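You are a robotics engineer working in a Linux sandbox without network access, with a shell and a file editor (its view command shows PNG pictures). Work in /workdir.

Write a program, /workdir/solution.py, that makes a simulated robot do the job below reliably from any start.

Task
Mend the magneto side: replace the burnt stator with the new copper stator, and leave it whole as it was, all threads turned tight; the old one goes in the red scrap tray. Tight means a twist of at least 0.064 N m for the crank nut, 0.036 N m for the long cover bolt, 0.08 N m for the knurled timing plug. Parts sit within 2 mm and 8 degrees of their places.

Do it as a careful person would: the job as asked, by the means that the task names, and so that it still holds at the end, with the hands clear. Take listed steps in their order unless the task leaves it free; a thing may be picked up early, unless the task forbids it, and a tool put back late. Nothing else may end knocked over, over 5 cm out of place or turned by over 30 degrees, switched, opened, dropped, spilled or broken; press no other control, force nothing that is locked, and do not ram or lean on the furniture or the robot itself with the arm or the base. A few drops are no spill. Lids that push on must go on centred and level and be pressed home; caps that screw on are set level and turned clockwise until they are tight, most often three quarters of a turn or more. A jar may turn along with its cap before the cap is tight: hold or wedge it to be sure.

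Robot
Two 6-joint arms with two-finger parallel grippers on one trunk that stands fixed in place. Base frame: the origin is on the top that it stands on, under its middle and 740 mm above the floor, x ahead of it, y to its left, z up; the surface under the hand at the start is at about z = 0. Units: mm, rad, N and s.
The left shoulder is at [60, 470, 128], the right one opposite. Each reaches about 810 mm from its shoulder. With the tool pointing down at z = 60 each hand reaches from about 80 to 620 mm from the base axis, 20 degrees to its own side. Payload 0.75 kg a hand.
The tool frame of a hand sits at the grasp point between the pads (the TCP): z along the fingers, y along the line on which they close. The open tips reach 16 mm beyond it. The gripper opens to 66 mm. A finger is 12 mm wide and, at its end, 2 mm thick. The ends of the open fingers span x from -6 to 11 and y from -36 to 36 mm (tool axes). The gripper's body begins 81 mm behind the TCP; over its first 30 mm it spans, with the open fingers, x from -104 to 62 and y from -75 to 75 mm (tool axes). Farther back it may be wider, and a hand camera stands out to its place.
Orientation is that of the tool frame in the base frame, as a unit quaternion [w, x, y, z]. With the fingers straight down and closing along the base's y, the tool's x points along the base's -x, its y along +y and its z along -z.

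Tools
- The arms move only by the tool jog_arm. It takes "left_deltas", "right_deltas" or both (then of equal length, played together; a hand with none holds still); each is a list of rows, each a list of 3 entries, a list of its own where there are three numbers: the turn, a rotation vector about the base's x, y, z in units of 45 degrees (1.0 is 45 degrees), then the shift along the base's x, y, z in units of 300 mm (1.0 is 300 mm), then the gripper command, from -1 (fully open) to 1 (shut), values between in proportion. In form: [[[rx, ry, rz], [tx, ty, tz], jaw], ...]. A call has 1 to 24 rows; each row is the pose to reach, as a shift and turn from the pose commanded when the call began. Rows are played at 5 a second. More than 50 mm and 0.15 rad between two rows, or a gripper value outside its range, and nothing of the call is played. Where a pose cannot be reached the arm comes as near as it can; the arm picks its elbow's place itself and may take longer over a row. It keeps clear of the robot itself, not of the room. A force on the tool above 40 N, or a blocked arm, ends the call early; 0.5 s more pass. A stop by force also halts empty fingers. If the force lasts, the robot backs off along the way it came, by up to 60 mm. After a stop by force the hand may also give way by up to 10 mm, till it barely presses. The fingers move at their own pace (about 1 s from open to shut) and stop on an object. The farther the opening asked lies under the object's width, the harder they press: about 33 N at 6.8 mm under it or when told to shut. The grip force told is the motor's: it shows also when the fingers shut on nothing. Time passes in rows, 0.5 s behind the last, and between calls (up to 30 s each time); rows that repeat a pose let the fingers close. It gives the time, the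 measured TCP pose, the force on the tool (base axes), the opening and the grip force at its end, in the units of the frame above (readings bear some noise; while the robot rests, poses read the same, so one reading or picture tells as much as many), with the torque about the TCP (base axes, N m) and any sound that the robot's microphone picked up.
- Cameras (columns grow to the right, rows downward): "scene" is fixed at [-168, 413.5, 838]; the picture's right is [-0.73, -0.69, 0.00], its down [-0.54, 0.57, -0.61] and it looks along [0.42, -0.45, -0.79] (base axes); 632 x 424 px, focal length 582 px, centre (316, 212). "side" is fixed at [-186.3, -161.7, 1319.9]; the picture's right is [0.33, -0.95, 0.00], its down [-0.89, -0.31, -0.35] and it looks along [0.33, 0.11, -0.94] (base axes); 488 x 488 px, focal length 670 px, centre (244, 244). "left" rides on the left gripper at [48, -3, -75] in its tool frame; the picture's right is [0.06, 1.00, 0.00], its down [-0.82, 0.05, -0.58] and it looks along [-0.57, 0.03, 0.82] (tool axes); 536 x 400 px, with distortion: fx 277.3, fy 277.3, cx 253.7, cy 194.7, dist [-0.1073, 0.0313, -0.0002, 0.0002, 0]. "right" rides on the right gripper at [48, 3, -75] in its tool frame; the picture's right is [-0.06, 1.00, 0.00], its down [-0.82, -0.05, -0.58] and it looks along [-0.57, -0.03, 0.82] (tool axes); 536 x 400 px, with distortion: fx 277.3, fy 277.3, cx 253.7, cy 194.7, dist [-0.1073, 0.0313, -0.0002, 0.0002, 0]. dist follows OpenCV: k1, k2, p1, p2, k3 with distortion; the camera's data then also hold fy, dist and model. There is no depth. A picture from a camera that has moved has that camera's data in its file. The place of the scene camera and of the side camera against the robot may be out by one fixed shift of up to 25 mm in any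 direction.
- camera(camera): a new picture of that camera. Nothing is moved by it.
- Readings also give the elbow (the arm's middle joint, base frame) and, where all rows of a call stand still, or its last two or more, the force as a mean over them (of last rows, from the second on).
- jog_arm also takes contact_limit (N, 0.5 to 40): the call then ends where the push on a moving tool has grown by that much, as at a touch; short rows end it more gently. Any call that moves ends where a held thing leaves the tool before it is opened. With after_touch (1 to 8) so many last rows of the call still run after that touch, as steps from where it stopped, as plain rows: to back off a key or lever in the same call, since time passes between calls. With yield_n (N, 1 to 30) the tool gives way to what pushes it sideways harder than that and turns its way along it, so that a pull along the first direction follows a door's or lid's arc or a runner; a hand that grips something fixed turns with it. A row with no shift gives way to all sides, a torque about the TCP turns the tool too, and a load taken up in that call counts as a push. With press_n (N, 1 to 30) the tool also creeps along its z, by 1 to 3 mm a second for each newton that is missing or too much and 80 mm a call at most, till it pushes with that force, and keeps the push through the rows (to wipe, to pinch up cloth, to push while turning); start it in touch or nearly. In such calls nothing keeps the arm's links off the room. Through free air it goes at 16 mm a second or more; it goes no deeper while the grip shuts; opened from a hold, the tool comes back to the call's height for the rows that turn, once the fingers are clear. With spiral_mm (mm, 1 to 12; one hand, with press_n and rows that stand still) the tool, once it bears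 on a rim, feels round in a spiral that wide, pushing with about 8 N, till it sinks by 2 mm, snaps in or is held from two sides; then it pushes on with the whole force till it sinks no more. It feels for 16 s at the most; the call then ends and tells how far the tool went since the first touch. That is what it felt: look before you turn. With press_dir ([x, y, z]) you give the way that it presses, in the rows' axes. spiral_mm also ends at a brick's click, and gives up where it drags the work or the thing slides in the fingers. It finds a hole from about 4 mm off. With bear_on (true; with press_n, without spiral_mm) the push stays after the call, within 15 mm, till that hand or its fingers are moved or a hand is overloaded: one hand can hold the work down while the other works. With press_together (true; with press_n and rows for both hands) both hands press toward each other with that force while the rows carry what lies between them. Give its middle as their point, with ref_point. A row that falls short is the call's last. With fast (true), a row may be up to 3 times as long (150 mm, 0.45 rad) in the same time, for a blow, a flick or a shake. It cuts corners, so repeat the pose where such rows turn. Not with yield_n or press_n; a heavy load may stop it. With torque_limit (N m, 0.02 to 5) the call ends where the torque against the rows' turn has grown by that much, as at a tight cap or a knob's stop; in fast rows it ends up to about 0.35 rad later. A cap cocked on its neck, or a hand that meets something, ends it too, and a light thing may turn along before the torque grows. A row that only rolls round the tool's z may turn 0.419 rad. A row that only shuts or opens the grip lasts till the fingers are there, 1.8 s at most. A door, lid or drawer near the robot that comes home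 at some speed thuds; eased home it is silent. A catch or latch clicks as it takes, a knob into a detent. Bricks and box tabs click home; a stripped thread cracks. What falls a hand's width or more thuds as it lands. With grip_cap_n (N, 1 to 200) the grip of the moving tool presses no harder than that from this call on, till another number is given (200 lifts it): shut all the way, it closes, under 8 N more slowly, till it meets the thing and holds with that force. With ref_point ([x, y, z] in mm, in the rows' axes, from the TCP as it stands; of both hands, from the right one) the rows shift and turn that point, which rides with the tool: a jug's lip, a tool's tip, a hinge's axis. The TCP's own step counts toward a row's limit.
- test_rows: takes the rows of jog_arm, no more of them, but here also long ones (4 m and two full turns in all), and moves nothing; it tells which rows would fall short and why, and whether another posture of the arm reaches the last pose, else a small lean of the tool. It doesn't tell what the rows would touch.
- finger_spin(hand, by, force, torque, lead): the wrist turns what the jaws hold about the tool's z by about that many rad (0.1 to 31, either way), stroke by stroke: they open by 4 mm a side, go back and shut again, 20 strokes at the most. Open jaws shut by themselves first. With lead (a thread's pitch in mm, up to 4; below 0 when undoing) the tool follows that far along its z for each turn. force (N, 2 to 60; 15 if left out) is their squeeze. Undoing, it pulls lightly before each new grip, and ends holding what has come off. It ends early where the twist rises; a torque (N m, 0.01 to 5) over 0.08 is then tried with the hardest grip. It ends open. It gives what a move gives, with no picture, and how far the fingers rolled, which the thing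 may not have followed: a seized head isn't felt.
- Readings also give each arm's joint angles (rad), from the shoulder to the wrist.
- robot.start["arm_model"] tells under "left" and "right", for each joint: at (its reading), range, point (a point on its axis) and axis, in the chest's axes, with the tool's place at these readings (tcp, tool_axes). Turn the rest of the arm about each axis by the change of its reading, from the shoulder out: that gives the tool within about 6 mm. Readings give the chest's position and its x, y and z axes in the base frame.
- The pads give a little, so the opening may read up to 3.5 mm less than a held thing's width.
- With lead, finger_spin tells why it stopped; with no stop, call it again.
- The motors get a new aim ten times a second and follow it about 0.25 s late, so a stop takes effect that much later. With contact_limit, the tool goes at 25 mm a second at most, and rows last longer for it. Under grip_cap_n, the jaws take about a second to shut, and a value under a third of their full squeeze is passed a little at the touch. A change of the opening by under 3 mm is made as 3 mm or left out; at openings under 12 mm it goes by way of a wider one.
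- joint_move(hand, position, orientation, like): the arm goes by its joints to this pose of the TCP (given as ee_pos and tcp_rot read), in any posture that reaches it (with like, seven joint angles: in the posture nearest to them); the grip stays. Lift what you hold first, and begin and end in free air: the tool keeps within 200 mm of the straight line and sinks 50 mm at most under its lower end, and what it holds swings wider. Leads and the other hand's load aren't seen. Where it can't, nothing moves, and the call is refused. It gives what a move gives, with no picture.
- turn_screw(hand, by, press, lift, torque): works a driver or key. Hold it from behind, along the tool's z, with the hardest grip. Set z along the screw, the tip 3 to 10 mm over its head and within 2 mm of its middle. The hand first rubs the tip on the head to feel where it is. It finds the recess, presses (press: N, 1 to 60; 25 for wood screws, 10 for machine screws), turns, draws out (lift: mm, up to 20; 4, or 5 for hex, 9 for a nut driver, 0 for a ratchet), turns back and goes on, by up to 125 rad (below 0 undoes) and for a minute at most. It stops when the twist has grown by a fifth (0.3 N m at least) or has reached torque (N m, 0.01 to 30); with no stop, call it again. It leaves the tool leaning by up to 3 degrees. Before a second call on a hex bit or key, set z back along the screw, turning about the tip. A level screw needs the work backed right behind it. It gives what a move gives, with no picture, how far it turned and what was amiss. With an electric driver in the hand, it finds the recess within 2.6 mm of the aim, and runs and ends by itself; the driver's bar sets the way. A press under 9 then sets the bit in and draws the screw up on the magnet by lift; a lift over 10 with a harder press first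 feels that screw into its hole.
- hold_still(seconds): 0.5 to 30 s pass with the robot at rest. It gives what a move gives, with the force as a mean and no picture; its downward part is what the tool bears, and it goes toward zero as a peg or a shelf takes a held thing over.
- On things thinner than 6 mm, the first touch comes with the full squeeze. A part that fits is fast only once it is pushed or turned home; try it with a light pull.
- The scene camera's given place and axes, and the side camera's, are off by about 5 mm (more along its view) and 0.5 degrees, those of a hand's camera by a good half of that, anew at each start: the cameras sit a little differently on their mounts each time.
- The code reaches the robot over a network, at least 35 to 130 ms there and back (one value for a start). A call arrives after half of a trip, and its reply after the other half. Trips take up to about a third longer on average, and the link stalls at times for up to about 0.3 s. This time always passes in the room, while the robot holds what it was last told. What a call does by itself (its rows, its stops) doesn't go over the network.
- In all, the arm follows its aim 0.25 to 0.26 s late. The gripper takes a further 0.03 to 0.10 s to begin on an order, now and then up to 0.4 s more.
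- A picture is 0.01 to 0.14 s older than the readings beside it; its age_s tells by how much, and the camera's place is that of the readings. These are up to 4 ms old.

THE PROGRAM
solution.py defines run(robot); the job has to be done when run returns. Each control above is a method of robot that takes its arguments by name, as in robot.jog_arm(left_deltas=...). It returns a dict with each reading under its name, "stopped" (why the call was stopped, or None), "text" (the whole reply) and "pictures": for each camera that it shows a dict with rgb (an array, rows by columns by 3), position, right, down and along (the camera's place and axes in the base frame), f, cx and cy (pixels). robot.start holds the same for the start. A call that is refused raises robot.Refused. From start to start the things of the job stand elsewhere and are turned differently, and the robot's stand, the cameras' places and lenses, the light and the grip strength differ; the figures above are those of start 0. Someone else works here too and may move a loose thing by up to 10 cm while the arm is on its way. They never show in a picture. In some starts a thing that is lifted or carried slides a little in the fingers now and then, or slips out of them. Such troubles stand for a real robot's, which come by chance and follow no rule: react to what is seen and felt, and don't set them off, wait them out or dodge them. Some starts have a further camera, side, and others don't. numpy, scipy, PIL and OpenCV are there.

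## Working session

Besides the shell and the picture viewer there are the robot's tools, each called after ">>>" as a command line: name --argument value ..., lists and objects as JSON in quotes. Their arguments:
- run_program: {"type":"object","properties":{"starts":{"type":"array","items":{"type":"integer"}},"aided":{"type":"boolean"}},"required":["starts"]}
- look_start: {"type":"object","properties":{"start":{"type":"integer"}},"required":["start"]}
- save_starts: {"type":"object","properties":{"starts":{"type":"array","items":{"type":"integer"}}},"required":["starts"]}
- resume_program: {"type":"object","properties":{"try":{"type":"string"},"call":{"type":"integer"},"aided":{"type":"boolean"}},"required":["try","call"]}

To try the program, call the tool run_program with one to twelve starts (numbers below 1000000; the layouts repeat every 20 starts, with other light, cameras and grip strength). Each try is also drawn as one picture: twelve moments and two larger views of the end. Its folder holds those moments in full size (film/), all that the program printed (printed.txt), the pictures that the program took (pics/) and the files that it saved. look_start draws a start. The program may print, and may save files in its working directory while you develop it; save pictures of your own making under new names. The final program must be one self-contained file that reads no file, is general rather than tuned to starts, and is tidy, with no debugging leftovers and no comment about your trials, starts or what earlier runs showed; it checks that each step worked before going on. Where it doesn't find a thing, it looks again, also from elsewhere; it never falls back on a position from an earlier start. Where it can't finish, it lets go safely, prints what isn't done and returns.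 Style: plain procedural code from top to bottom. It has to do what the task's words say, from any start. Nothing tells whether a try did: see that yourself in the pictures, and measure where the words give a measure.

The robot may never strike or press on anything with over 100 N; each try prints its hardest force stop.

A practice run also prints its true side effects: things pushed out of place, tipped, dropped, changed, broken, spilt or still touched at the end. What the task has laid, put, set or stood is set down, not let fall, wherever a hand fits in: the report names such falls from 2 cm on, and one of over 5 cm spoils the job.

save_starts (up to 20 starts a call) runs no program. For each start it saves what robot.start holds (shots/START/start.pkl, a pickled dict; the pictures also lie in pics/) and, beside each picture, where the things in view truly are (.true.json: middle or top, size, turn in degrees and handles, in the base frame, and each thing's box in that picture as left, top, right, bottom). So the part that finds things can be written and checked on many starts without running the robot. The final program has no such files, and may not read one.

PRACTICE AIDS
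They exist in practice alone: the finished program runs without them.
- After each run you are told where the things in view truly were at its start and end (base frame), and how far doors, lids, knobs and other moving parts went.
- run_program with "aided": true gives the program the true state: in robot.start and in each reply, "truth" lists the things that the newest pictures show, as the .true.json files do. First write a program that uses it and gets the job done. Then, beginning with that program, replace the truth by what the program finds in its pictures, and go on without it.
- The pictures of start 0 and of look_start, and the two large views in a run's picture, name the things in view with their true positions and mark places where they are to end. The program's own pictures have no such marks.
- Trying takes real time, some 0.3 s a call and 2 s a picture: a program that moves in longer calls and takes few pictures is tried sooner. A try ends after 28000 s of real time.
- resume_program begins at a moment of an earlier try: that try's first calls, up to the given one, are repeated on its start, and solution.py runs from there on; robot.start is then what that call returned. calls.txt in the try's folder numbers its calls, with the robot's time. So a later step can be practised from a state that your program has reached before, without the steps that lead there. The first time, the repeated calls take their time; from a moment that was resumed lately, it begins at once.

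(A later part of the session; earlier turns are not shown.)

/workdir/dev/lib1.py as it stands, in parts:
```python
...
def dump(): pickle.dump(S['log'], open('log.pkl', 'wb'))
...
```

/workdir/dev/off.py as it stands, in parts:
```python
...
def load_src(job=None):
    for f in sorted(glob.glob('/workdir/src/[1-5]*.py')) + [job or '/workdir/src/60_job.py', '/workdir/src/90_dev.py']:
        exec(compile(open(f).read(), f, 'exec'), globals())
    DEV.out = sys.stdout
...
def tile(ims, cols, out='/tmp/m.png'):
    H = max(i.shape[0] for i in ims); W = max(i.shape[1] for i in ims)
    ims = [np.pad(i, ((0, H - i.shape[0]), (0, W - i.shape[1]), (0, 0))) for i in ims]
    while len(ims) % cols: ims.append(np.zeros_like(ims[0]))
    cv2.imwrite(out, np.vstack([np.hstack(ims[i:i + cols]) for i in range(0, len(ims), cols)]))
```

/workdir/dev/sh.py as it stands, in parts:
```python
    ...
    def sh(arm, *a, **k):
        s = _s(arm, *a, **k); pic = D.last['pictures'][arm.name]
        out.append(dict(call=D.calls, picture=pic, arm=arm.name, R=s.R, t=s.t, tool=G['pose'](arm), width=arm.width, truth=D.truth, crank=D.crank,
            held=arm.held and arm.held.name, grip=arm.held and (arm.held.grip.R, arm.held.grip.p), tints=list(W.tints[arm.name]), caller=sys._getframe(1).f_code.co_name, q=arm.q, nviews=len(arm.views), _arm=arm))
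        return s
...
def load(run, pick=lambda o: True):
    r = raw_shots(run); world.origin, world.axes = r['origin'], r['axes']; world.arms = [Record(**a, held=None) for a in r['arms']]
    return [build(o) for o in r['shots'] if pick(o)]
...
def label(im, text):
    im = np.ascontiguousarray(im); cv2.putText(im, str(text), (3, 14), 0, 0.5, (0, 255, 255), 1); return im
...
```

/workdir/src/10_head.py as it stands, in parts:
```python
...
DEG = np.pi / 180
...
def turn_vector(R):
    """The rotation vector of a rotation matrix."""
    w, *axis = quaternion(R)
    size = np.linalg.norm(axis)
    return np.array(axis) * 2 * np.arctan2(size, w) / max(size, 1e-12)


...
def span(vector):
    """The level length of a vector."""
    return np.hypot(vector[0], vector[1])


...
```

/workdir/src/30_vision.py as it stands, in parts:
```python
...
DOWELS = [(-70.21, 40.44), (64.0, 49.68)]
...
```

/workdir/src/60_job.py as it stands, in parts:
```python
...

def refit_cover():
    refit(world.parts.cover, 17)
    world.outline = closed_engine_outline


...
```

```bash
cd /workdir; cat dev/sh.py; cat dev/rd.py; cat dev/ed.py; python - <<'E'
import pickle
f=open('runs/036_start114/rec.pkl','rb'); r=pickle.load(f); print(r[2]['truth'][:3])
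E
for r in runs/03[3-6]_*; do echo "--- $r"; sed -n '/== refit the cover/,/== tighten/p' $r/log.txt | grep "over cover \|rests\|lies\|hold\|shut\|heard" | grep -v guess | cut -c1-140 | head -8; done 2>/dev/null | head -150
```

```text
exec(open('/workdir/dev/off.py').read()); load_src()
def raw_shots(run):
    """replay a run with its own program and keep each hand picture with its pose"""
    os.makedirs('/tmp/shots', exist_ok=True); cache = f'/tmp/shots/{run}.pkl'
    if os.path.exists(cache): return pickle.load(open(cache, 'rb'))
    G = {}; exec(compile(open(f'/workdir/runs/{run}/solution.py').read(), run, 'exec'), G)
    out = []; _s = G['shoot']; D = G['DEV']; D.out = open('/dev/null', 'w'); W = G['world']
    def sh(arm, *a, **k):
        s = _s(arm, *a, **k); pic = D.last['pictures'][arm.name]
        out.append(dict(call=D.calls, picture=pic, arm=arm.name, R=s.R, t=s.t, tool=G['pose'](arm), width=arm.width, truth=D.truth, crank=D.crank,
            held=arm.held and arm.held.name, grip=arm.held and (arm.held.grip.R, arm.held.grip.p), tints=list(W.tints[arm.name]), caller=sys._getframe(1).f_code.co_name, q=arm.q, nviews=len(arm.views), _arm=arm))
        return s
    G['shoot'] = sh; _m = G['map_bench']
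    def mb(*a, **k):
        for o in out: o['R'], o['t'] = G['lens_pose'](o['_arm'], o['q'], o['_arm'].calibration); o['tool'] = G['pose'](o['_arm'], o['q']); o['survey'] = True
        return _m(*a, **k)
    G['map_bench'] = mb
    try: G['real_run'](G['DevRobot'](None, (run, 10**6)))
    except G['DevEnd']: pass
    for o in out: del o['_arm']
    res = dict(shots=out, origin=W.origin, axes=W.axes, arms=[{k: v for k, v in vars(a).items() if k != 'held'} for a in W.arms])
    pickle.dump(res, open(cache, 'wb')); return res
def build(o):
    world.tints = {o['arm']: list(o['tints'])}
    s = make_shot(o['picture'], o['arm'], o['R'], o['t'], False); s.width = o['width']; s.tool = o['tool']; mask_fingers(s, *o['tool'], 7 if o['nviews'] > 5 else 21)
    s.truth, s.call, s.caller, s.held, s.grip, s.crank, s.q, s.rgb = o['truth'], o['call'], o['caller'], o['held'], o['grip'], o['crank'], o['q'], np.array(o['picture']['rgb'], np.uint8)
    s.survey = o.get('survey', False); s.arm = [a for a in world.arms if a.name == o['arm']][0]; s.name = str(s.call)
    return s
def load(run, pick=lambda o: True):
    r = raw_shots(run); world.origin, world.axes = r['origin'], r['axes']; world.arms = [Record(**a, held=None) for a in r['arms']]
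    return [build(o) for o in r['shots'] if pick(o)]
def tru(s, name):
    t = [t for t in s.truth if name in t['name'] and 'centre' in t]
    return (np.array(t[0]['centre']) - s.crank, (t[0]['yaw'] + 90) * DEG) if t else None
def crop(im, s, t, r, k=2, size=400):
    c = project(s, t) * k; rad = int(r * s.focal[0] / np.linalg.norm(s.t - t) * k * 1.25); im = np.pad(im, ((rad, rad), (rad, rad), (0, 0))); c = c.astype(int) + rad
    c = np.clip(c, rad, np.array(im.shape[1::-1]) - rad - 1)
    return cv2.resize(im[c[1] - rad:c[1] + rad, c[0] - rad:c[0] + rad], (size, size), interpolation=cv2.INTER_CUBIC if 2 * rad < size else cv2.INTER_AREA)
def label(im, text):
    im = np.ascontiguousarray(im); cv2.putText(im, str(text), (3, 14), 0, 0.5, (0, 255, 255), 1); return im
I3 = np.eye(3)
import sys,pickle,numpy as np
np.set_printoptions(precision=1,suppress=True,linewidth=200)
run,arm,a,b=sys.argv[1],sys.argv[2],int(sys.argv[3]),int(sys.argv[4]); name=sys.argv[5] if len(sys.argv)>5 else None
with open(f'/workdir/runs/{run}/rec.pkl','rb') as f:
    for i in range(b+1):
        try: n,k,r=pickle.load(f)
        except EOFError: break
        if i>=a and 'refused' not in r:
            t=[(np.round(t['centre']).astype(int).tolist(),round(t['yaw']),round(t['tilt'])) for t in r.get('truth',[]) if name and name in t['name'] and 'centre' in t]
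            if arm+'_ee_pos' in r: print(i,n,len(k.get(arm+'_deltas',[])),r['clock'],np.array(r[arm+'_ee_pos']),'F',np.array(r[arm+'_force']),'w',r[arm+'_grip_width'],r[arm+'_grip_force'],(r['stopped'] or '')[:40],*t)
            else: print(i,n,*t)
def sub(p, *pairs):
    p='/workdir/src/'+p; s=open(p).read()
    for a,b in pairs:
        assert s.count(a)==1,(p,a,s.count(a))
        s=s.replace(a,b)
    open(p,'w').write(s)
def between(p,a,b,new):
    p='/workdir/src/'+p; s=open(p).read(); i=s.index(a); j=s.index(b,i) if b else len(s); open(p,'w').write(s[:i]+new+s[j:])
[{'name': 'small sprocket', 'centre': [270.0, -72.0, 69.0], 'size': [54.0, 54.0, 14.0], 'yaw': -90.0, 'tilt': 0, 'foot_top_z': [62.0, 77.0]}, {'name': 'domed magneto cover', 'centre': [244.0, 69.0, 94.0], 'size': [160.0, 158.0, 68.0], 'yaw': -90.0, 'tilt': 0, 'foot_top_z': [60.0, 128.0]}, {'name': 'neutral switch', 'centre': [200.0, -65.0, 64.0], 'size': [20.0, 20.0, 28.0], 'yaw': -90.0, 'tilt': 0, 'foot_top_z': [50.0, 78.0]}]
--- runs/033_start1
--- runs/033_start12
--- runs/033_start5
--- runs/034_start16
--- runs/034_start2
--- runs/034_start3
--- runs/035_start100
[607 1017] shut cover 27.8 [261.33 273.83  85.46] T[260, 283, 34] y0 t0
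[608 1017]  hold cover [ 0.12  0.05 -0.32] [-0.   -0.01 -0.1 ] 0.93 0.48 T[260, 283, 34] y0 t0
[612 1024]  hold cover [-0.09 -0.01 -0.13] [-0.03 -0.11 -0.  ] 0.88 0.45 T[-3, 8, 165] y0 t1
[615 1029]  over cover [  0.05  -0.07 163.47] T[-1, 8, 113] y1 t0
[621 1036]  rests cover 0.3 [  0.6   -0.52 144.88] T[-1, 8, 94] y0 t0
[626 1042]  lies cover [ 0.07 -0.83 -0.12] [-0.08  0.01 -0.5 ] 0.85 0.62 T[-1, 8, 94] y0 t0
--- runs/035_start101
[659 999] shut cover 27.7 [255.9  294.11  84.04] T[255, 303, 34] y0 t0
[660 999]  hold cover [-0.13  0.12  0.15] [ 0.    0.01 -0.1 ] 0.95 0.48 T[255, 303, 34] y0 t0
[664 1006]  hold cover [0.1  0.03 0.17] [0.04 0.19 0.3 ] 0.93 0.46 T[-2, 8, 163] y0 t0
[668 1011]  over cover [ -0.22   0.13 164.22] T[-1, 8, 113] y0 t1
[674 1019]  rests cover -0.3 [ -0.03  -0.71 145.  ] T[-1, 8, 94] y0 t0
[679 1023]  lies cover [ 0.44 -0.74 -0.18] [ 0.14 -0.07 -0.3 ] 0.87 0.62 T[-1, 8, 94] y0 t0
--- runs/035_start104
[661 1047] shut cover 28.5 [ 88.17 428.35  85.37] T[87, 436, 34] y0 t0
[662 1047]  hold cover [0.06 0.06 0.47] [ 0.    0.02 -0.  ] 0.95 0.49 T[87, 436, 34] y0 t0
[666 1056]  hold cover [-0.01  0.13  0.23] [-0.22 -0.04 -0.1 ] 0.86 0.44 T[-1, 9, 162] y0 t0
[673 1066]  over cover [  0.43  -0.07 164.12] T[0, 8, 112] y0 t1
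[677 1071]  rests cover 6.6 [  0.67   0.2  152.26] T[0, 9, 102] y2 t1
[679 1073]  hold cover [ 0.13  0.8  -1.54] [-0.57  0.22 -2.  ] 0.81 0.4 T[-1, 10, 120] y2 t1
[685 1081]  over cover [  0.09   0.53 162.04] T[-1, 9, 112] y0 t0
[691 1088]  rests cover -0.0 [  0.5   -0.37 144.12] T[0, 8, 94] y0 t0
--- runs/035_start106
[640 1012] shut cover 28.5 [ 277.91 -539.69   86.04] T[273, -532, 34] y0 t0
[641 1012]  hold cover [-0.3   0.36 -0.48] [-0.   -0.02  0.1 ] 0.96 0.54 T[273, -532, 34] y0 t0
[645 1021]  hold cover [-0.33  0.06 -0.28] [-0.14 -0.23 -0.1 ] 0.87 0.49 T[-1, 11, 166] y0 t1
[648 1026]  over cover [  0.18   0.07 162.05] T[-1, 9, 111] y0 t0
[652 1030]  rests cover 7.2 [  1.02   0.76 151.41] T[-2, 9, 101] y-1 t2
[654 1032]  hold cover [ 3.1   0.69 -0.03] [-0.64  2.37  0.89] 0.81 0.45 T[-2, 8, 119] y-1 t2
[659 1038]  over cover [ -1.1   -0.33 159.62] T[-1, 8, 109] y0 t0
[664 1044]  rests cover 0.0 [ -0.16   0.69 144.28] T[-1, 9, 94] y0 t0
--- runs/035_start107
[619 1015] shut cover 28.6 [ 126.91 -540.65   85.22] T[127, -533, 34] y1 t0
[620 1015]  hold cover [0.88 0.26 0.26] [-0.    0.04 -0.  ] 0.81 0.4 T[127, -533, 34] y1 t0
[623 1021]  hold cover [0.37 0.03 0.2 ] [-0.31  0.5   0.1 ] 0.88 0.44 T[-1, 7, 164] y0 t0
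[625 1024]  over cover [  0.49  -0.05 163.9 ] T[-1, 8, 112] y0 t0
[631 1032]  rests cover -0.0 [  0.77   1.17 145.45] T[-1, 9, 94] y0 t0
[636 1036]  lies cover [0.14 0.95 0.09] [-0.13  0.15  0.1 ] 0.94 0.69 T[-1, 9, 94] y0 t0
--- runs/035_start111
--- runs/036_start108
[702 1154] shut cover 27.9 [257.58 275.51  84.61] T[255, 287, 34] y-1 t0
[703 1154]  hold cover [0.94 0.09 0.47] [0.   0.02 0.2 ] 0.98 0.49 T[255, 287, 34] y-1 t0
[707 1162]  hold cover [-0.26  0.04  0.17] [-0.   -0.01  0.  ] 0.95 0.48 T[2, 8, 164] y0 t0
[714 1173]  over cover [  2.4   -1.94 164.24] T[-1, 9, 113] y0 t0
[721 1181]  rests cover -1.0 [  2.66  -2.9  144.6 ] T[-1, 8, 94] y0 t0
[726 1187]  lies cover [ 0.1  -0.08 -0.28] [ 0.06 -0.   -0.3 ] 0.95 0.68 T[-1, 8, 94] y0 t0
--- runs/036_start109
[667 1092] shut cover 27.7 [291.87 297.64  86.55] T[291, 306, 34] y0 t0
[668 1092]  hold cover [-0.06 -0.    0.05] [-0.   -0.03  0.2 ] 1.0 0.49 T[291, 306, 34] y0 t0
[672 1101]  hold cover [-0.18  0.01  0.07] [-0.05 -0.12  0.6 ] 0.85 0.42 T[-1, 9, 162] y0 t0
[675 1105]  over cover [  1.64  -1.23 163.06] T[-1, 9, 112] y1 t0
[681 1113]  rests cover -0.0 [  1.76  -1.52 145.11] T[-1, 8, 94] y0 t0
[686 1118]  lies cover [ 0.24 -0.45 -0.02] [ 0.02 -0.21  0.6 ] 0.88 0.63 T[-1, 8, 94] y0 t0
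--- runs/036_start110
[678 1098] shut cover 28.5 [ 191.55 -424.49   85.14] T[193, -416, 34] y0 t0
[679 1098]  hold cover [-0.79 -0.33  0.35] [0.   0.02 0.1 ] 0.84 0.44 T[193, -416, 34] y0 t0
[683 1108]  hold cover [-0.   -0.07  0.08] [ 0.13  0.18 -0.  ] 0.93 0.48 T[-2, 9, 164] y0 t0
[692 1121]  over cover [  0.31   0.23 162.58] T[-1, 8, 111] y0 t0
[699 1130]  rests cover -1.4 [  1.     1.18 144.08] T[-1, 9, 94] y0 t0
[704 1134]  lies cover [-0.27  0.52  0.16] [0.   0.21 0.3 ] 0.95 0.68 T[-1, 9, 94] y0 t0
--- runs/036_start113
[708 1094] shut cover 27.8 [277.54 247.08  84.15] T[276, 257, 34] y0 t0
[709 1094]  hold cover [-0.12  0.28 -0.34] [-0.    0.02  0.  ] 0.95 0.49 T[276, 257, 34] y0 t0
[713 1101]  hold cover [ 0.07 -0.06 -0.06] [0.01 0.07 0.1 ] 0.91 0.46 T[-2, 10, 164] y0 t1
[717 1106]  over cover [  0.97  -1.6  163.39] T[-1, 8, 112] y1 t0
[724 1115]  rests cover 0.6 [  1.09  -1.72 145.21] T[-2, 9, 94] y-1 t0
[729 1120]  lies cover [-0.63  0.04  0.1 ] [ 0.   -0.04 -1.2 ] 0.81 0.6 T[-2, 9, 94] y-1 t0
--- runs/036_start114
[654 1031] shut cover 28.5 [125.61 306.86  84.51] T[124, 317, 34] y-2 t0
[655 1031]  hold cover [ 0.32 -0.02 -0.43] [0.   0.03 0.  ] 0.89 0.46 T[124, 317, 34] y-2 t0
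[659 1039]  hold cover [ 0.18 -0.09  0.07] [ 0.18  0.17 -0.  ] 0.93 0.49 T[-2, 8, 163] y0 t1
[673 1058]  over cover [  2.39  -1.24 162.13] T[0, 9, 111] y0 t0
[678 1064]  rests cover 5.2 [  4.29  -2.21 149.86] T[0, 9, 99] y0 t3
[680 1065]  hold cover [-0.82 -1.59  0.43] [ 0.6  -1.28 -0.81] 0.51 0.26 T[0, 10, 111] y1 t3
[690 1078]  over cover [  3.15  -1.61 163.73] T[2, 11, 106] y1 t3
[693 1082]  rests cover 13.1 [  3.52  -3.32 158.15] T[1, 10, 101] y1 t5
--- runs/036_start115
[687 1041] shut cover 27.9 [229.68 283.46  83.52] T[228, 293, 34] y0 t0
[688 1041]  hold cover [ 0.05  0.16 -0.18] [-0.    0.04 -0.1 ] 0.95 0.49 T[228, 293, 34] y0 t0
[692 1048]  hold cover [ 0.12 -0.05  0.13] [0.04 0.27 0.1 ] 0.91 0.46 T[-2, 7, 163] y0 t0
[699 1058]  over cover [  1.33  -1.11 162.74] T[-1, 9, 112] y0 t0
[705 1065]  rests cover -0.2 [  1.29  -0.76 144.79] T[-1, 9, 94] y0 t0
[710 1069]  lies cover [ 0.4   0.51 -0.07] [ 0.13  0.06 -0.5 ] 0.83 0.62 T[-1, 9, 94] y0 t0
--- runs/036_start117
[621 1004] shut cover 28.6 [ 176.45 -461.6    85.93] T[175, -452, 34] y1 t0
[622 1004]  hold cover [ 0.12 -0.06  0.17] [-0.    0.03 -0.1 ] 0.88 0.45 T[175, -452, 34] y1 t0
[626 1014]  hold cover [-0.09  0.13  0.19] [-0.13  0.03  0.1 ] 0.88 0.45 T[-2, 10, 163] y0 t0
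[628 1017]  over cover [  1.44  -0.51 163.87] T[-1, 9, 112] y0 t0
[633 1023] heard: thud, thud
[634 1024]  rests cover 2.3 [  2.34  -1.   147.63] T[-1, 9, 94] y0 t0
[639 1028]  lies cover [-0.14  0.19 -0.1 ] [-0.06 -0.17 -1.1 ] 0.82 0.61 T[-1, 9, 94] y0 t0
--- runs/036_start118
[683 1096] shut cover 27.8 [ 255.04 -269.16   85.64] T[250, -261, 34] y2 t0
[684 1096]  hold cover [ 0.44  0.36 -0.52] [-0.   0.   0.1] 0.82 0.44 T[250, -261, 34] y2 t0
[688 1104]  hold cover [-0.02  0.06 -0.01] [-0.2   0.09  0.  ] 0.87 0.46 T[-1, 8, 166] y0 t1
[691 1108]  over cover [  2.25  -0.16 161.16] T[-1, 9, 110] y0 t0
[698 1117]  rests cover -0.3 [  2.62   0.03 144.2 ] T[-1, 10, 94] y0 t0
[703 1122]  lies cover [ 0.43  0.66 -0.04] [-0.1  -0.02  0.1 ] 0.95 0.69 T[-1, 10, 94] y0 t0
--- runs/036_start119
[655 1046] shut cover 28.1 [277.94 264.57  86.74] T[275, 275, 34] y0 t0
[656 1046]  hold cover [ 0.32 -0.15 -0.38] [ 0.   -0.01 -0.  ] 0.98 0.5 T[275, 275, 34] y0 t0
[660 1054]  hold cover [-0.5  -0.98 -0.04] [ 0.82 -0.45  0.1 ] 0.95 0.49 T[-2, 8, 165] y1 t1
[662 1057]  over cover [  1.62  -1.91 162.83] T[-1, 9, 112] y0 t0
[669 1066]  rests cover -0.2 [  1.84  -1.97 144.33] T[-1, 8, 94] y0 t0
[674 1070]  lies cover [ 0.3  -0.52  0.11] [-0.04 -0.06  0.2 ] 0.92 0.69 T[-1, 8, 94] y0 t0
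--- runs/036_start120
[726 1154] shut cover 27.8 [262.28 271.69  86.02] T[259, 282, 34] y0 t0
[727 1154]  hold cover [0.18 0.04 0.18] [ 0.   -0.01 -0.1 ] 0.98 0.48 T[259, 282, 34] y0 t0
[731 1162]  hold cover [ 0.01 -0.02  0.12] [-0.06  0.03  0.6 ] 0.93 0.45 T[-2, 7, 163] y0 t1
[740 1174]  over cover [  1.54  -1.82 161.85] T[-1, 8, 110] y1 t1
[746 1182]  rests cover 0.2 [  2.02  -1.61 145.47] T[-1, 8, 94] y0 t0
[751 1186]  lies cover [ 0.13  0.02 -0.45] [ 0.13  0.02 -0.9 ] 0.79 0.57 T[-1, 9, 94] y0 t0
--- runs/036_start127
[669 1029] shut cover 28.5 [ 192.05 -383.93   84.66] T[192, -376, 34] y0 t0
[670 1029]  hold cover [ 0.67 -0.11  0.2 ] [-0.    0.04  0.3 ] 0.79 0.39 T[192, -376, 34] y0 t0
[674 1038]  hold cover [0.44 0.05 0.17] [-0.17  0.44  0.2 ] 0.74 0.37 T[-2, 10, 163] y0 t1
[678 1044]  over cover [  1.86   0.92 164.22] T[-1, 8, 113] y0 t0
[685 1052]  rests cover -0.0 [  1.92   2.05 145.35] T[-1, 9, 94] y0 t0
[690 1056]  lies cover [-0.02  0.83  0.17] [0.02 0.01 0.2 ] 0.97 0.7 T[-1, 9, 94] y0 t0
--- runs/036_start131
[669 1061] shut cover 27.7 [ 248.58 -274.88   85.46] T[245, -266, 34] y0 t0
[670 1061]  hold cover [ 0.73 -0.18 -0.12] [ 0.    0.04 -0.  ] 0.89 0.48 T[245, -266, 34] y0 t0
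[674 1068]  hold cover [0.21 0.08 0.2 ] [ 0.02  0.36 -0.  ] 0.87 0.48 T[-5, 9, 166] y0 t0
[681 1078]  over cover [  2.21   0.01 160.4 ] T[-1, 9, 109] y0 t0
[688 1086]  rests cover 0.0 [  2.54   0.06 145.12] T[-1, 9, 94] y0 t0
[693 1091]  lies cover [0.16 0.91 0.23] [ 0.04  0.08 -0.1 ] 0.95 0.73 T[-1, 9, 94] y0 t0
```

```bash
cd /workdir; python dev/rd.py 036_start114 left 659 681 domed | cut -c1-170; echo; python dev/rd.py 036_start117 right 623 638 "cover" | cut -c1-290
```

```text
659 camera ([243, 68, 163], -90, 1)
660 jog_arm 4 1040.4 [245.6  59.6 170.4] F [-3.6  7.  -7.2] w 28.5 33.2  ([243, 70, 120], -90, 0)
661 jog_arm 4 1041.8 [245.7  59.5 170.5] F [-2.2  5.2 -7.3] w 28.5 33.1  ([243, 70, 120], -90, 0)
662 jog_arm 4 1043.1 [245.8  59.2 170.8] F [ -6.4  12.3 -10.9] w 28.5 32.4  ([244, 70, 121], -90, 0)
663 jog_arm 3 1044.3 [246.1  58.9 162.8] F [-2.5  5.4 -6.3] w 28.5 32.9  ([244, 69, 113], -90, 0)
664 jog_arm 4 1045.6 [246.1  58.9 162.9] F [-1.   3.  -8.3] w 28.5 32.6  ([244, 69, 113], -90, 0)
665 jog_arm 4 1047.0 [246.4  58.6 163.3] F [ -4.7  10.1 -10.6] w 28.5 32.7  ([244, 69, 113], -90, 0)
666 jog_arm 4 1048.3 [246.5  58.4 163.3] F [-4.9  8.8 -8.2] w 28.5 33.2  ([244, 69, 113], -90, 0)
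667 jog_arm 4 1049.7 [246.9  58.6 163.2] F [-1.9  4.5 -7.2] w 28.5 32.7  ([245, 69, 113], -90, 0)
668 jog_arm 4 1051.1 [247.1  58.  163.4] F [ 1.4 -3.4 -2.5] w 28.5 33.0  ([245, 68, 113], -90, 1)
669 jog_arm 4 1052.4 [246.9  58.2 161.5] F [-0.2  0.6 -7. ] w 28.5 32.8  ([245, 69, 111], -90, 0)
670 jog_arm 4 1053.8 [246.9  58.2 161.5] F [ 2.7 -5.1 -4.6] w 28.5 33.0  ([245, 69, 111], -90, 0)
671 jog_arm 4 1055.1 [246.9  58.3 161.5] F [ 2.6 -4.9 -4.5] w 28.5 33.3  ([245, 69, 111], -90, 0)
672 jog_arm 4 1056.5 [246.8  58.2 161.5] F [ 4.5 -9.3 -3.2] w 28.5 33.1  ([245, 69, 111], -90, 0)
673 jog_arm 4 1057.8 [246.8  58.2 161.5] F [ 2.9 -5.4 -5. ] w 28.5 33.1  ([245, 69, 111], -90, 0)
674 jog_arm 3 1059.0 [245.9  57.8 160.4] F [-0.8  1.8 -4.4] w 28.5 32.7  ([244, 68, 110], -90, 0)
675 jog_arm 3 1060.2 [246.3  57.9 155.9] F [ 1.5 -2.8 -3. ] w 28.5 32.8  ([244, 68, 106], -90, 0)
676 jog_arm 3 1061.3 [246.4  58.  151.1] F [-2.5  5.4 -7.6] w 28.5 33.7  ([244, 70, 101], -90, 2)
677 jog_arm 3 1062.5 [248.7  57.6 149.2] F [-2.2  4.6 -6. ] w 28.5 32.9  ([245, 69, 99], -91, 3)
678 jog_arm 3 1063.6 [248.7  57.1 149.2] F [ 1.2 -2.8  2. ] w 28.5 33.3  ([245, 69, 99], -90, 3)
679 jog_arm 4 1065.0 [246.   57.8 168.5] F [ -2.2   4.1 -11.9] w 28.5 33.2  ([245, 70, 111], -89, 3)
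680 camera ([245, 70, 111], -89, 3)
681 jog_arm 3 1066.3 [248.5  58.  171.3] F [-5.1 10.1 -8.4] w 28.5 32.4  ([247, 71, 114], -89, 3)

623 jog_arm 8 1006.7 [ 372.3 -503.9  213.3] F [ 3.6  0.2 -7.7] w 28.6 33.0  ([370, -492, 161], -90, 0) ([442, -538, 155], 98, 0) ([367, -421, 155], 87, 0) ([303, -543, 155], 119, 0)
624 jog_arm 15 1010.3 [ 286.4 -433.5  214.4] F [10.4  1.1 -2.9] w 28.6 32.8  ([294, -425, 162], -154, 0) ([283, -509, 156], 33, 0) ([357, -392, 156], 22, 0) ([219, -385, 156], 54, 0)
625 jog_arm 16 1014.1 [196.3 -36.5 214.2] F [ -3.8 -12.  -11.7] w 28.6 33.2  ([193, -30, 163], -90, 0) ([265, -76, 157], 98, 0) ([190, 41, 157], 87, 0) ([126, -81, 157], 119, 0)
626 camera ([193, -30, 163], -90, 0) ([265, -76, 157], 98, 0) ([190, 41, 157], 87, 0) ([126, -81, 157], 119, 0)
627 jog_arm 4 1015.7 [197.1 -37.  171.7] F [ 1.1  3.7 -2.1] w 28.6 33.2  ([194, -31, 121], -90, 0) ([266, -77, 115], 98, 0) ([191, 41, 114], 87, 0) ([127, -82, 114], 119, 0)
628 jog_arm 3 1016.9 [196.7 -36.7 163.4] F [ 0.8  3.4 -2.4] w 28.6 33.0  ([194, -31, 112], -90, 0) ([265, -77, 106], 98, 0) ([191, 41, 106], 87, 0) ([127, -82, 106], 119, 0)
629 jog_arm 3 1018.1 [196.6 -36.6 160.9] F [ 2.1  5.2 -1.8] w 28.6 33.4  ([194, -30, 110], -90, 0) ([265, -76, 104], 98, 0) ([191, 41, 104], 87, 0) ([126, -81, 104], 119, 0)
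630 jog_arm 3 1019.3 [196.6 -36.6 158.4] F [ 0.6  5.3 -0.8] w 28.6 32.8  ([194, -31, 107], -90, 0) ([265, -76, 101], 98, 0) ([191, 41, 101], 87, 0) ([126, -81, 101], 119, 0)
631 jog_arm 3 1020.4 [197.4 -37.  155. ] F [ 0.6  1.7 -1.6] w 28.6 32.7  ([194, -31, 104], -90, 0) ([266, -76, 98], 98, 0) ([191, 41, 98], 87, 0) ([127, -82, 98], 119, 0)
632 jog_arm 3 1021.6 [198.4 -36.9 151. ] F [ 0.5  2.  -1.5] w 28.6 33.5  ([195, -31, 101], -90, 2) ([266, -77, 94], 105, 0) ([194, 41, 95], 81, 2) ([127, -81, 96], 176, 1)
633 jog_arm 3 1022.8 [197.3 -37.3 147.8] F [ -2.3 -10.4  -6.8] w 28.1 32.9  ([194, -31, 94], -91, 1) ([266, -77, 94], 106, 0) ([192, 40, 94], 76, 0) ([-57, -222, 31], 97, 51)
634 jog_arm 3 1024.0 [197.5 -37.3 147.2] F [-1.3 -8.7 -3.5] w 28.1 33.3  ([194, -31, 94], -90, 0) ([266, -77, 94], 106, 0) ([192, 40, 94], 76, 0) ([-65, -235, 5], 144, 86)
635 joint_move 0 1024.8 [197.5 -37.4 147.2] F [-2.8 -6.6 -3.6] w 28.1 33.1  ([194, -31, 94], -90, 0) ([266, -77, 94], 106, 0) ([192, 40, 94], 76, 0) ([-65, -235, 5], 144, 86)
636 jog_arm 1 1025.9 [197.5 -37.5 147.3] F [-2.  -5.8 -1.6] w 46.1 0.1  ([194, -31, 94], -90, 0) ([266, -77, 94], 106, 0) ([192, 40, 94], 76, 0) ([-65, -235, 5], 144, 86)
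637 jog_arm 5 1027.5 [197.5 -37.4 191.5] F [2.4 7.2 0.1] w 46.1 0.1  ([194, -31, 94], -90, 0) ([266, -77, 94], 106, 0) ([192, 40, 94], 76, 0) ([-65, -235, 5], 144, 86)
638 jog_arm 1 1028.5 [197.7 -38.5 192.7] F [-1.3 -5.4 -5.1] w 66.0 0.1  ([194, -31, 94], -90, 0) ([266, -77, 94], 106, 0) ([192, 40, 94], 76, 0) ([-65, -235, 5], 144, 86)
```

View /workdir/runs/036_start117/film.png

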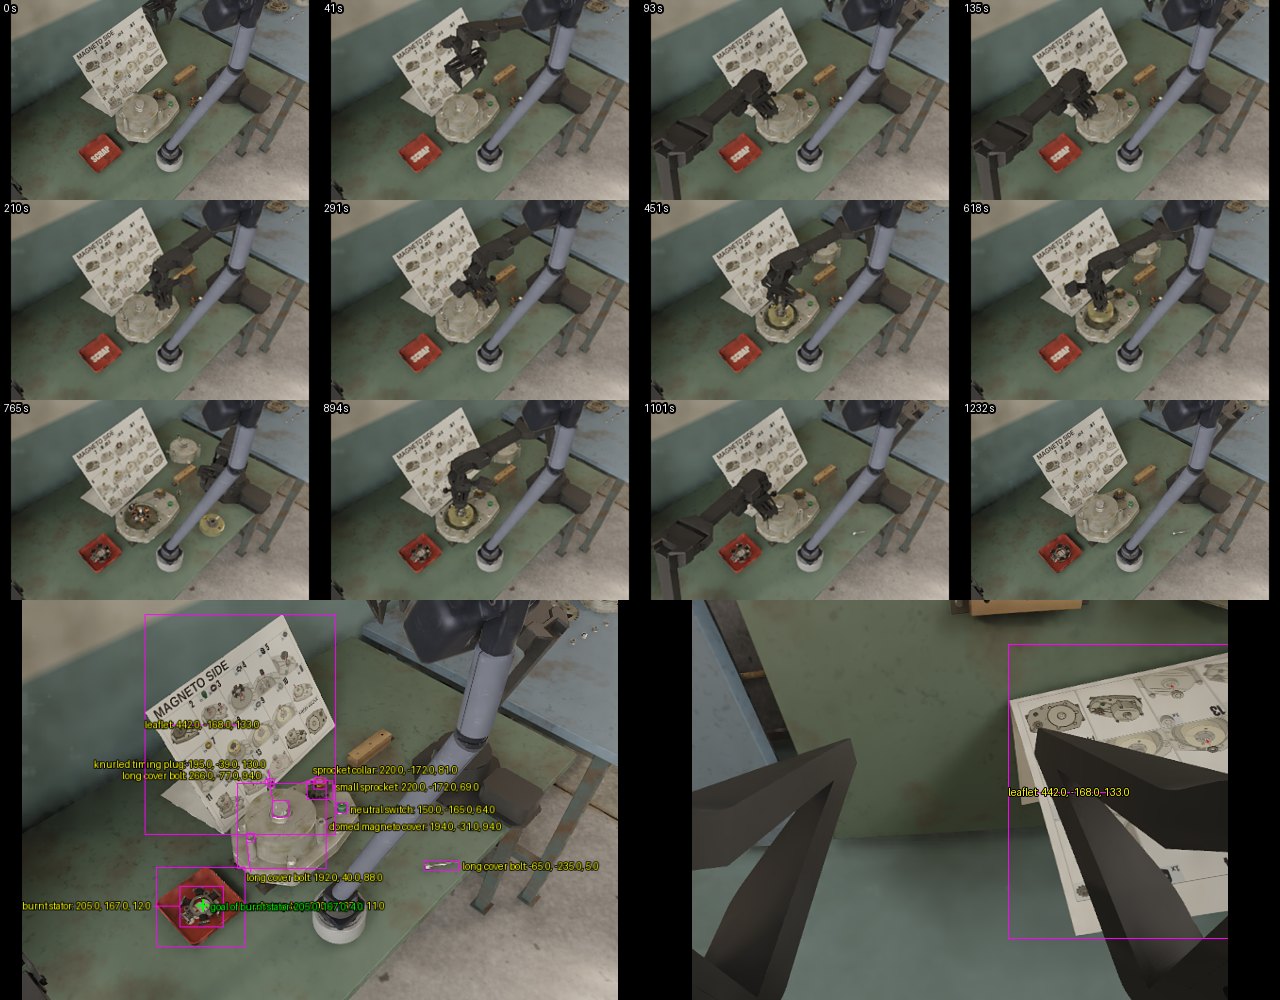

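```bash
cd /workdir; cat dev/off.py; cat > dev/trace.py <<'E'
"""replay a run with its own program; keep after each call the believed tool and held-part pose"""
import pickle, os, sys, numpy as np
def trace(run):
    os.makedirs('/tmp/trace', exist_ok=True); cache = f'/tmp/trace/{run}.pkl'
    if os.path.exists(cache): return pickle.load(open(cache, 'rb'))
    G = {}; exec(compile(open(f'/workdir/runs/{run}/solution.py').read(), run, 'exec'), G)
    out = []; D = G['DEV']; D.out = open('/dev/null', 'w'); W = G['world']; _t = G['take_readings']
    def tr(reply):
        _t(reply); f = sys._getframe(1); stack = []
        while f: stack.append(f.f_code.co_name); f = f.f_back
        row = dict(call=D.calls, stack=stack[1:-4], stopped=reply.get('stopped'), truth=D.truth, crank=D.crank)
        for a in W.arms:
            p, R = G['pose'](a); row[a.name] = dict(p=p, R=R, q=a.q.copy(), aim=getattr(a, 'aim', None), width=a.width, force=reply[a.name + '_force'], held=a.held and a.held.name, grip=a.held and (a.held.grip.R, a.held.grip.p))
        out.append(row)
    G['take_readings'] = tr
    try: G['real_run'](G['DevRobot'](None, (run, 10**6)))
    except G['DevEnd']: pass
    pickle.dump(out, open(cache, 'wb')); return out
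if __name__ == '__main__':
    for r in sys.argv[1:]: trace(os.path.basename(r))
E
time (ls -d runs/036_* runs/035_start10* | xargs -P2 -n1 python dev/trace.py)
```

```text
import os; os.environ['OMP_NUM_THREADS']='1'; os.environ['OPENBLAS_NUM_THREADS']='1'
import glob, sys, pickle, json, time
def load_src(job=None):
    for f in sorted(glob.glob('/workdir/src/[1-5]*.py')) + [job or '/workdir/src/60_job.py', '/workdir/src/90_dev.py']:
        exec(compile(open(f).read(), f, 'exec'), globals())
    DEV.out = sys.stdout
def replay(name, upto=10**6):
    try: real_run(DevRobot(None, (name, upto)))
    except DevEnd: pass
def draw(shot, outline, R, t, k=2, im=None):
    if im is None:
        im = np.clip(shot.channels @ np.linalg.inv(CHANNELS.T) * 255, 0, 255).astype(np.uint8)[:, :, ::-1]
        im = (im * (0.7 + 0.3 * shot.clear[..., None])).astype(np.uint8); im = cv2.resize(im, None, fx=k, fy=k, interpolation=cv2.INTER_CUBIC)
    P, N, T, C = outline((shot.t - t) @ R); e, a, seen, found = find_edges(shot, P @ R.T + t, N @ R.T, T @ R.T, C, 2); uv = project(shot, P @ R.T + t)
    good = found & (np.linalg.norm(e - uv, axis=1) < 1)
    for p, s, g in zip(uv, seen, good):
        if s: cv2.circle(im, tuple(np.round((p + .5) * k - .5).astype(int).tolist()), 1, (255, 0, 255) if g else (0, 0, 255), -1 if g else 1)
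    return im
def tile(ims, cols, out='/tmp/m.png'):
    H = max(i.shape[0] for i in ims); W = max(i.shape[1] for i in ims)
    ims = [np.pad(i, ((0, H - i.shape[0]), (0, W - i.shape[1]), (0, 0))) for i in ims]
    while len(ims) % cols: ims.append(np.zeros_like(ims[0]))
    cv2.imwrite(out, np.vstack([np.hstack(ims[i:i + cols]) for i in range(0, len(ims), cols)]))
Stopped because the fingers do not find the cover bolt. Not done: tighten the cover bolts; tighten the timing plug
The stator is replaced and the engine is whole again.
The stator is replaced and the engine is whole again.
The stator is replaced and the engine is whole again.
The stator is replaced and the engine is whole again.
The stator is replaced and the engine is whole again.
The stator is replaced and the engine is whole again.
The stator is replaced and the engine is whole again.
The stator is replaced and the engine is whole again.
The stator is replaced and the engine is whole again.
Stopped because the cover was not found. Not done: refit the cover; tighten the cover bolts; tighten the timing plug
Stopped because the fingers do not find the cover bolt. Not done: tighten the cover bolts; tighten the timing plug
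The stator is replaced and the engine is whole again.
The stator is replaced and the engine is whole again.
The stator is replaced and the engine is whole again.
The stator is replaced and the engine is whole again.
The stator is replaced and the engine is whole again.
real	3m8.284s
user	6m8.489s
sys	0m3.500s
```

```bash
cd /workdir; cat > /tmp/w/v1.py <<'E'
exec(open('/workdir/dev/off.py').read()); load_src(); sys.path.insert(0,'/workdir/dev'); from trace import trace
import importlib.util; sp=importlib.util.spec_from_file_location('tr','/workdir/dev/trace.py'); m=importlib.util.module_from_spec(sp); sp.loader.exec_module(m)
np.set_printoptions(precision=1)
for r in sorted(glob.glob('/tmp/trace/*.pkl')):
    run=os.path.basename(r)[:-4]; rows=[x for x in m.trace(run) if 'refit_cover' in x['stack']]
    s=[]; 
    for i,x in enumerate(rows):
        for n in ('left','right'):
            a=x[n]
            if a['held']=='cover' and ('lower' in x['stack'] or (i+1<len(rows) and 'lower' in rows[i+1]['stack'])):
                R=a['R']@a['grip'][0].T; t=a['p']-R@a['grip'][1]; w=turn_vector(R)/DEG
                e=[span(R@[*d,0]+t-[*d,0]) for d in DOWELS]
                s.append('%s z%.1f (%.1f %.1f) y%.1f t%.1f e%.1f'%(n[0],t[2]-60,t[0],t[1],w[2],span(w),max(e)))
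    print(run[-3:],' | '.join(s[:4]),'...',s[-1] if s else '')
    print('      ',[l.split('cover')[1][:42] for l in open(f'/workdir/runs/{run}/log.txt') if 'lies cover' in l or 'rests cover' in l][::-1][:1])
E
sed -i 's/ sys.path.insert.*$//' /tmp/w/v1.py; python /tmp/w/v1.py
```

```text
100  ... 
       [' [ 0.07 -0.83 -0.12] [-0.08  0.01 -0.5 ] 0']
101  ... 
       [' [ 0.44 -0.74 -0.18] [ 0.14 -0.07 -0.3 ] 0']
104  ... 
       [' [ 0.64 -0.36  0.15] [ 0.05 -0.07  0.  ] 0']
106  ... 
       [' [0.06 0.66 0.06] [-0.07 -0.03  0.1 ] 0.94']
107  ... 
       [' [0.14 0.95 0.09] [-0.13  0.15  0.1 ] 0.94']
108  ... 
       [' [ 0.1  -0.08 -0.28] [ 0.06 -0.   -0.3 ] 0']
109  ... 
       [' [ 0.24 -0.45 -0.02] [ 0.02 -0.21  0.6 ] 0']
110  ... 
       [' [-0.27  0.52  0.16] [0.   0.21 0.3 ] 0.95']
113  ... 
       [' [-0.63  0.04  0.1 ] [ 0.   -0.04 -1.2 ] 0']
114  ... 
       [' 14.3 [  3.62  -1.7  157.65] T[1, 12, 100]']
115  ... 
       [' [ 0.4   0.51 -0.07] [ 0.13  0.06 -0.5 ] 0']
117  ... 
       [' [-0.14  0.19 -0.1 ] [-0.06 -0.17 -1.1 ] 0']
118  ... 
       [' [ 0.43  0.66 -0.04] [-0.1  -0.02  0.1 ] 0']
119  ... 
       [' [ 0.3  -0.52  0.11] [-0.04 -0.06  0.2 ] 0']
120  ... 
       [' [ 0.13  0.02 -0.45] [ 0.13  0.02 -0.9 ] 0']
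127  ... 
       [' [-0.02  0.83  0.17] [0.02 0.01 0.2 ] 0.97']
131  ... 
       [' [0.16 0.91 0.23] [ 0.04  0.08 -0.1 ] 0.95']
```

```bash
cd /workdir; python - <<'E'
import pickle
r=pickle.load(open('/tmp/trace/036_start114.pkl','rb')); print([ (x['call'],x['stack']) for x in r if x['call'] in (660,676)])
E
sed -i "s/if 'refit_cover' in x\['stack'\]/if 'thread_on' in x['stack']/" /tmp/w/v1.py; python /tmp/w/v1.py
```

```text
[(660, ['jog', 'send', 'glide', 'go', 'thread_on', 'deliver', 'handle', 'refit']), (676, ['jog', 'send', 'glide', 'lower', 'thread_on', 'deliver', 'handle', 'refit'])]
100 l z18.9 (0.1 -0.3) y0.0 t0.3 e0.3 | l z17.1 (0.5 -0.6) y0.1 t0.2 e0.8 | l z12.3 (0.4 -0.8) y0.0 t0.1 e0.9 | l z7.1 (0.4 -0.5) y0.1 t0.0 e0.7 ... l z0.3 (0.8 -1.2) y-0.1 t0.6 e1.6
       [' [ 0.07 -0.83 -0.12] [-0.08  0.01 -0.5 ] 0']
101 l z18.9 (0.4 -0.2) y-0.1 t0.2 e0.6 | l z16.1 (-0.2 -0.3) y0.1 t0.2 e0.4 | l z12.1 (0.1 -0.2) y0.1 t0.2 e0.3 | l z8.2 (0.2 -0.3) y-0.1 t0.3 e0.5 ... l z-0.3 (0.7 -1.3) y-0.2 t0.4 e1.7
       [' [ 0.44 -0.74 -0.18] [ 0.14 -0.07 -0.3 ] 0']
104 l z18.4 (0.9 -0.9) y-0.0 t0.7 e1.3 | l z15.6 (0.8 1.1) y0.0 t0.2 e1.4 | l z10.7 (-0.4 0.6) y0.1 t0.1 e0.8 | l z8.1 (0.4 0.2) y0.1 t0.2 e0.4 ... l z-0.0 (0.9 -1.5) y0.0 t0.6 e1.7
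       [' [ 0.64 -0.36  0.15] [ 0.05 -0.07  0.  ] 0']
106 r z17.8 (0.0 0.3) y0.1 t0.2 e0.4 | r z14.7 (1.2 0.9) y0.1 t0.1 e1.5 | r z10.4 (-0.4 -0.4) y0.0 t0.2 e0.6 | r z8.3 (0.5 1.3) y0.0 t0.3 e1.4 ... r z0.0 (0.6 1.3) y0.3 t0.3 e1.8
       [' [0.06 0.66 0.06] [-0.07 -0.03  0.1 ] 0.94']
107 r z18.4 (0.2 -0.1) y0.1 t0.2 e0.3 | r z16.5 (0.6 0.3) y0.1 t0.1 e0.6 | r z12.1 (0.3 0.1) y0.1 t0.1 e0.3 | r z7.9 (0.6 0.5) y0.2 t0.1 e0.8 ... r z-0.0 (0.6 1.5) y0.3 t0.5 e1.9
       [' [0.14 0.95 0.09] [-0.13  0.15  0.1 ] 0.94']
108 l z18.6 (0.5 0.0) y0.1 t0.0 e0.5 | l z16.4 (0.5 -1.1) y0.2 t0.2 e1.4 | l z12.7 (-0.1 -1.0) y0.2 t0.2 e1.3 | l z9.4 (0.4 -0.4) y0.1 t0.2 e0.6 ... l z-1.1 (1.2 -1.8) y0.2 t0.6 e2.3
       [' [ 0.1  -0.08 -0.28] [ 0.06 -0.   -0.3 ] 0']
109 l z17.9 (0.6 -0.0) y0.0 t0.3 e0.6 | l z15.6 (-0.0 -0.4) y0.0 t0.1 e0.5 | l z12.7 (0.5 -1.0) y0.1 t0.3 e1.2 | l z8.6 (0.4 -0.1) y0.1 t0.2 e0.4 ... l z-0.0 (0.6 -0.8) y0.1 t0.5 e1.1
       [' [ 0.24 -0.45 -0.02] [ 0.02 -0.21  0.6 ] 0']
110 r z17.1 (-0.4 -0.3) y-0.0 t0.1 e0.5 | r z13.1 (-1.0 -1.3) y-0.0 t0.1 e1.6 | r z13.1 (-0.2 0.6) y-0.0 t0.3 e0.6 | r z8.5 (-0.7 -0.2) y-0.0 t0.2 e0.8 ... r z-1.4 (0.6 1.3) y0.1 t0.6 e1.5
       [' [-0.27  0.52  0.16] [0.   0.21 0.3 ] 0.95']
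113 l z18.8 (-0.2 -0.4) y0.1 t0.2 e0.6 | l z15.4 (-0.6 1.6) y0.1 t0.2 e1.8 | l z12.7 (-0.2 0.1) y0.1 t0.1 e0.4 | l z8.8 (-0.2 1.2) y0.1 t0.0 e1.3 ... l z0.6 (0.1 -0.9) y0.4 t0.4 e1.4
       [' [-0.63  0.04  0.1 ] [ 0.   -0.04 -1.2 ] 0']
114 l z17.5 (0.6 -0.4) y0.0 t0.3 e0.7 | l z16.4 (-0.1 -0.7) y0.0 t0.3 e0.8 | l z11.9 (0.4 -0.4) y0.0 t0.2 e0.6 | l z7.0 (0.3 -0.7) y-0.0 t0.4 e0.8 ... l z14.2 (0.5 -1.3) y-0.2 t0.7 e1.6
       [' 14.3 [  3.62  -1.7  157.65] T[1, 12, 100]']
115 l z17.8 (0.4 0.1) y-0.0 t0.1 e0.4 | l z16.6 (0.2 -0.2) y-0.1 t0.1 e0.5 | l z12.8 (0.3 0.5) y-0.1 t0.1 e0.7 | l z8.9 (0.1 0.7) y-0.1 t0.1 e0.9 ... l z-0.2 (0.5 -0.1) y-0.1 t0.5 e0.7
       [' [ 0.4   0.51 -0.07] [ 0.13  0.06 -0.5 ] 0']
117 r z18.5 (-0.1 0.6) y0.0 t0.2 e0.6 | r z16.0 (-0.4 0.7) y-0.0 t0.1 e0.9 | r z13.5 (-0.3 1.0) y-0.0 t0.3 e1.0 | r z10.1 (0.6 0.4) y-0.0 t0.3 e0.8 ... r z2.3 (1.0 0.5) y0.2 t0.5 e1.1
       [' [-0.14  0.19 -0.1 ] [-0.06 -0.17 -1.1 ] 0']
118 r z16.7 (-0.2 -0.1) y0.0 t0.5 e0.2 | r z13.6 (0.2 1.3) y0.0 t0.1 e1.3 | r z8.1 (0.4 -0.3) y0.2 t0.3 e0.6 | r z8.0 (0.7 0.7) y0.1 t0.1 e1.0 ... r z-0.3 (0.7 1.1) y-0.1 t0.3 e1.4
       [' [ 0.43  0.66 -0.04] [-0.1  -0.02  0.1 ] 0']
119 l z18.3 (-0.2 -0.2) y0.1 t0.1 e0.4 | l z16.5 (-0.3 0.3) y0.2 t0.1 e0.7 | l z12.9 (0.0 0.1) y0.2 t0.1 e0.3 | l z8.8 (-1.1 0.7) y-0.1 t0.1 e1.3 ... l z-0.3 (0.3 -0.7) y0.1 t0.4 e0.8
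       [' [ 0.3  -0.52  0.11] [-0.04 -0.06  0.2 ] 0']
120 l z16.5 (0.2 -0.8) y-0.0 t0.4 e0.9 | l z14.1 (-0.4 0.7) y-0.0 t0.1 e0.9 | l z10.2 (-0.5 0.8) y-0.1 t0.0 e1.0 | l z7.6 (0.1 0.5) y-0.1 t0.2 e0.6 ... l z0.2 (0.9 -0.9) y-0.1 t0.6 e1.4
       [' [ 0.13  0.02 -0.45] [ 0.13  0.02 -0.9 ] 0']
127 r z18.8 (-0.1 -0.5) y-0.2 t0.1 e0.7 | r z16.8 (-0.1 -0.1) y-0.2 t0.1 e0.3 | r z14.2 (-0.1 0.9) y-0.1 t0.3 e1.1 | r z10.0 (-0.1 -0.1) y-0.2 t0.1 e0.2 ... r z-0.1 (0.1 1.3) y0.1 t0.5 e1.4
       [' [-0.02  0.83  0.17] [0.02 0.01 0.2 ] 0.97']
131 r z15.3 (0.0 0.5) y0.2 t0.1 e0.8 | r z12.1 (-0.6 1.0) y0.2 t0.1 e1.5 | r z10.0 (-0.8 1.3) y0.2 t0.2 e1.9 | r z6.4 (0.1 0.3) y0.1 t0.1 e0.5 ... r z0.0 (0.4 1.4) y0.1 t0.6 e1.5
       [' [0.16 0.91 0.23] [ 0.04  0.08 -0.1 ] 0.95']
```

```bash
cd /workdir; cat > /tmp/w/v2.py <<'E'
exec(open('/workdir/dev/sh.py').read())
ims=[]
for run,calls in (('036_start114',(659,680,727)),('035_start104',(679,)),('035_start106',(654,)),('036_start117',(639,))):
    for s in load(run,lambda o:o['call'] in calls):
        ims.append(label(s.rgb[:,:,::-1],run[-3:]+' '+str(s.call)))
tile(ims,3)
E
python /tmp/w/v2.py
```

```text
Stopped because the cover was not found. Not done: refit the cover; tighten the cover bolts; tighten the timing plug
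Stopped because the fingers do not find the cover bolt. Not done: tighten the cover bolts; tighten the timing plug
```

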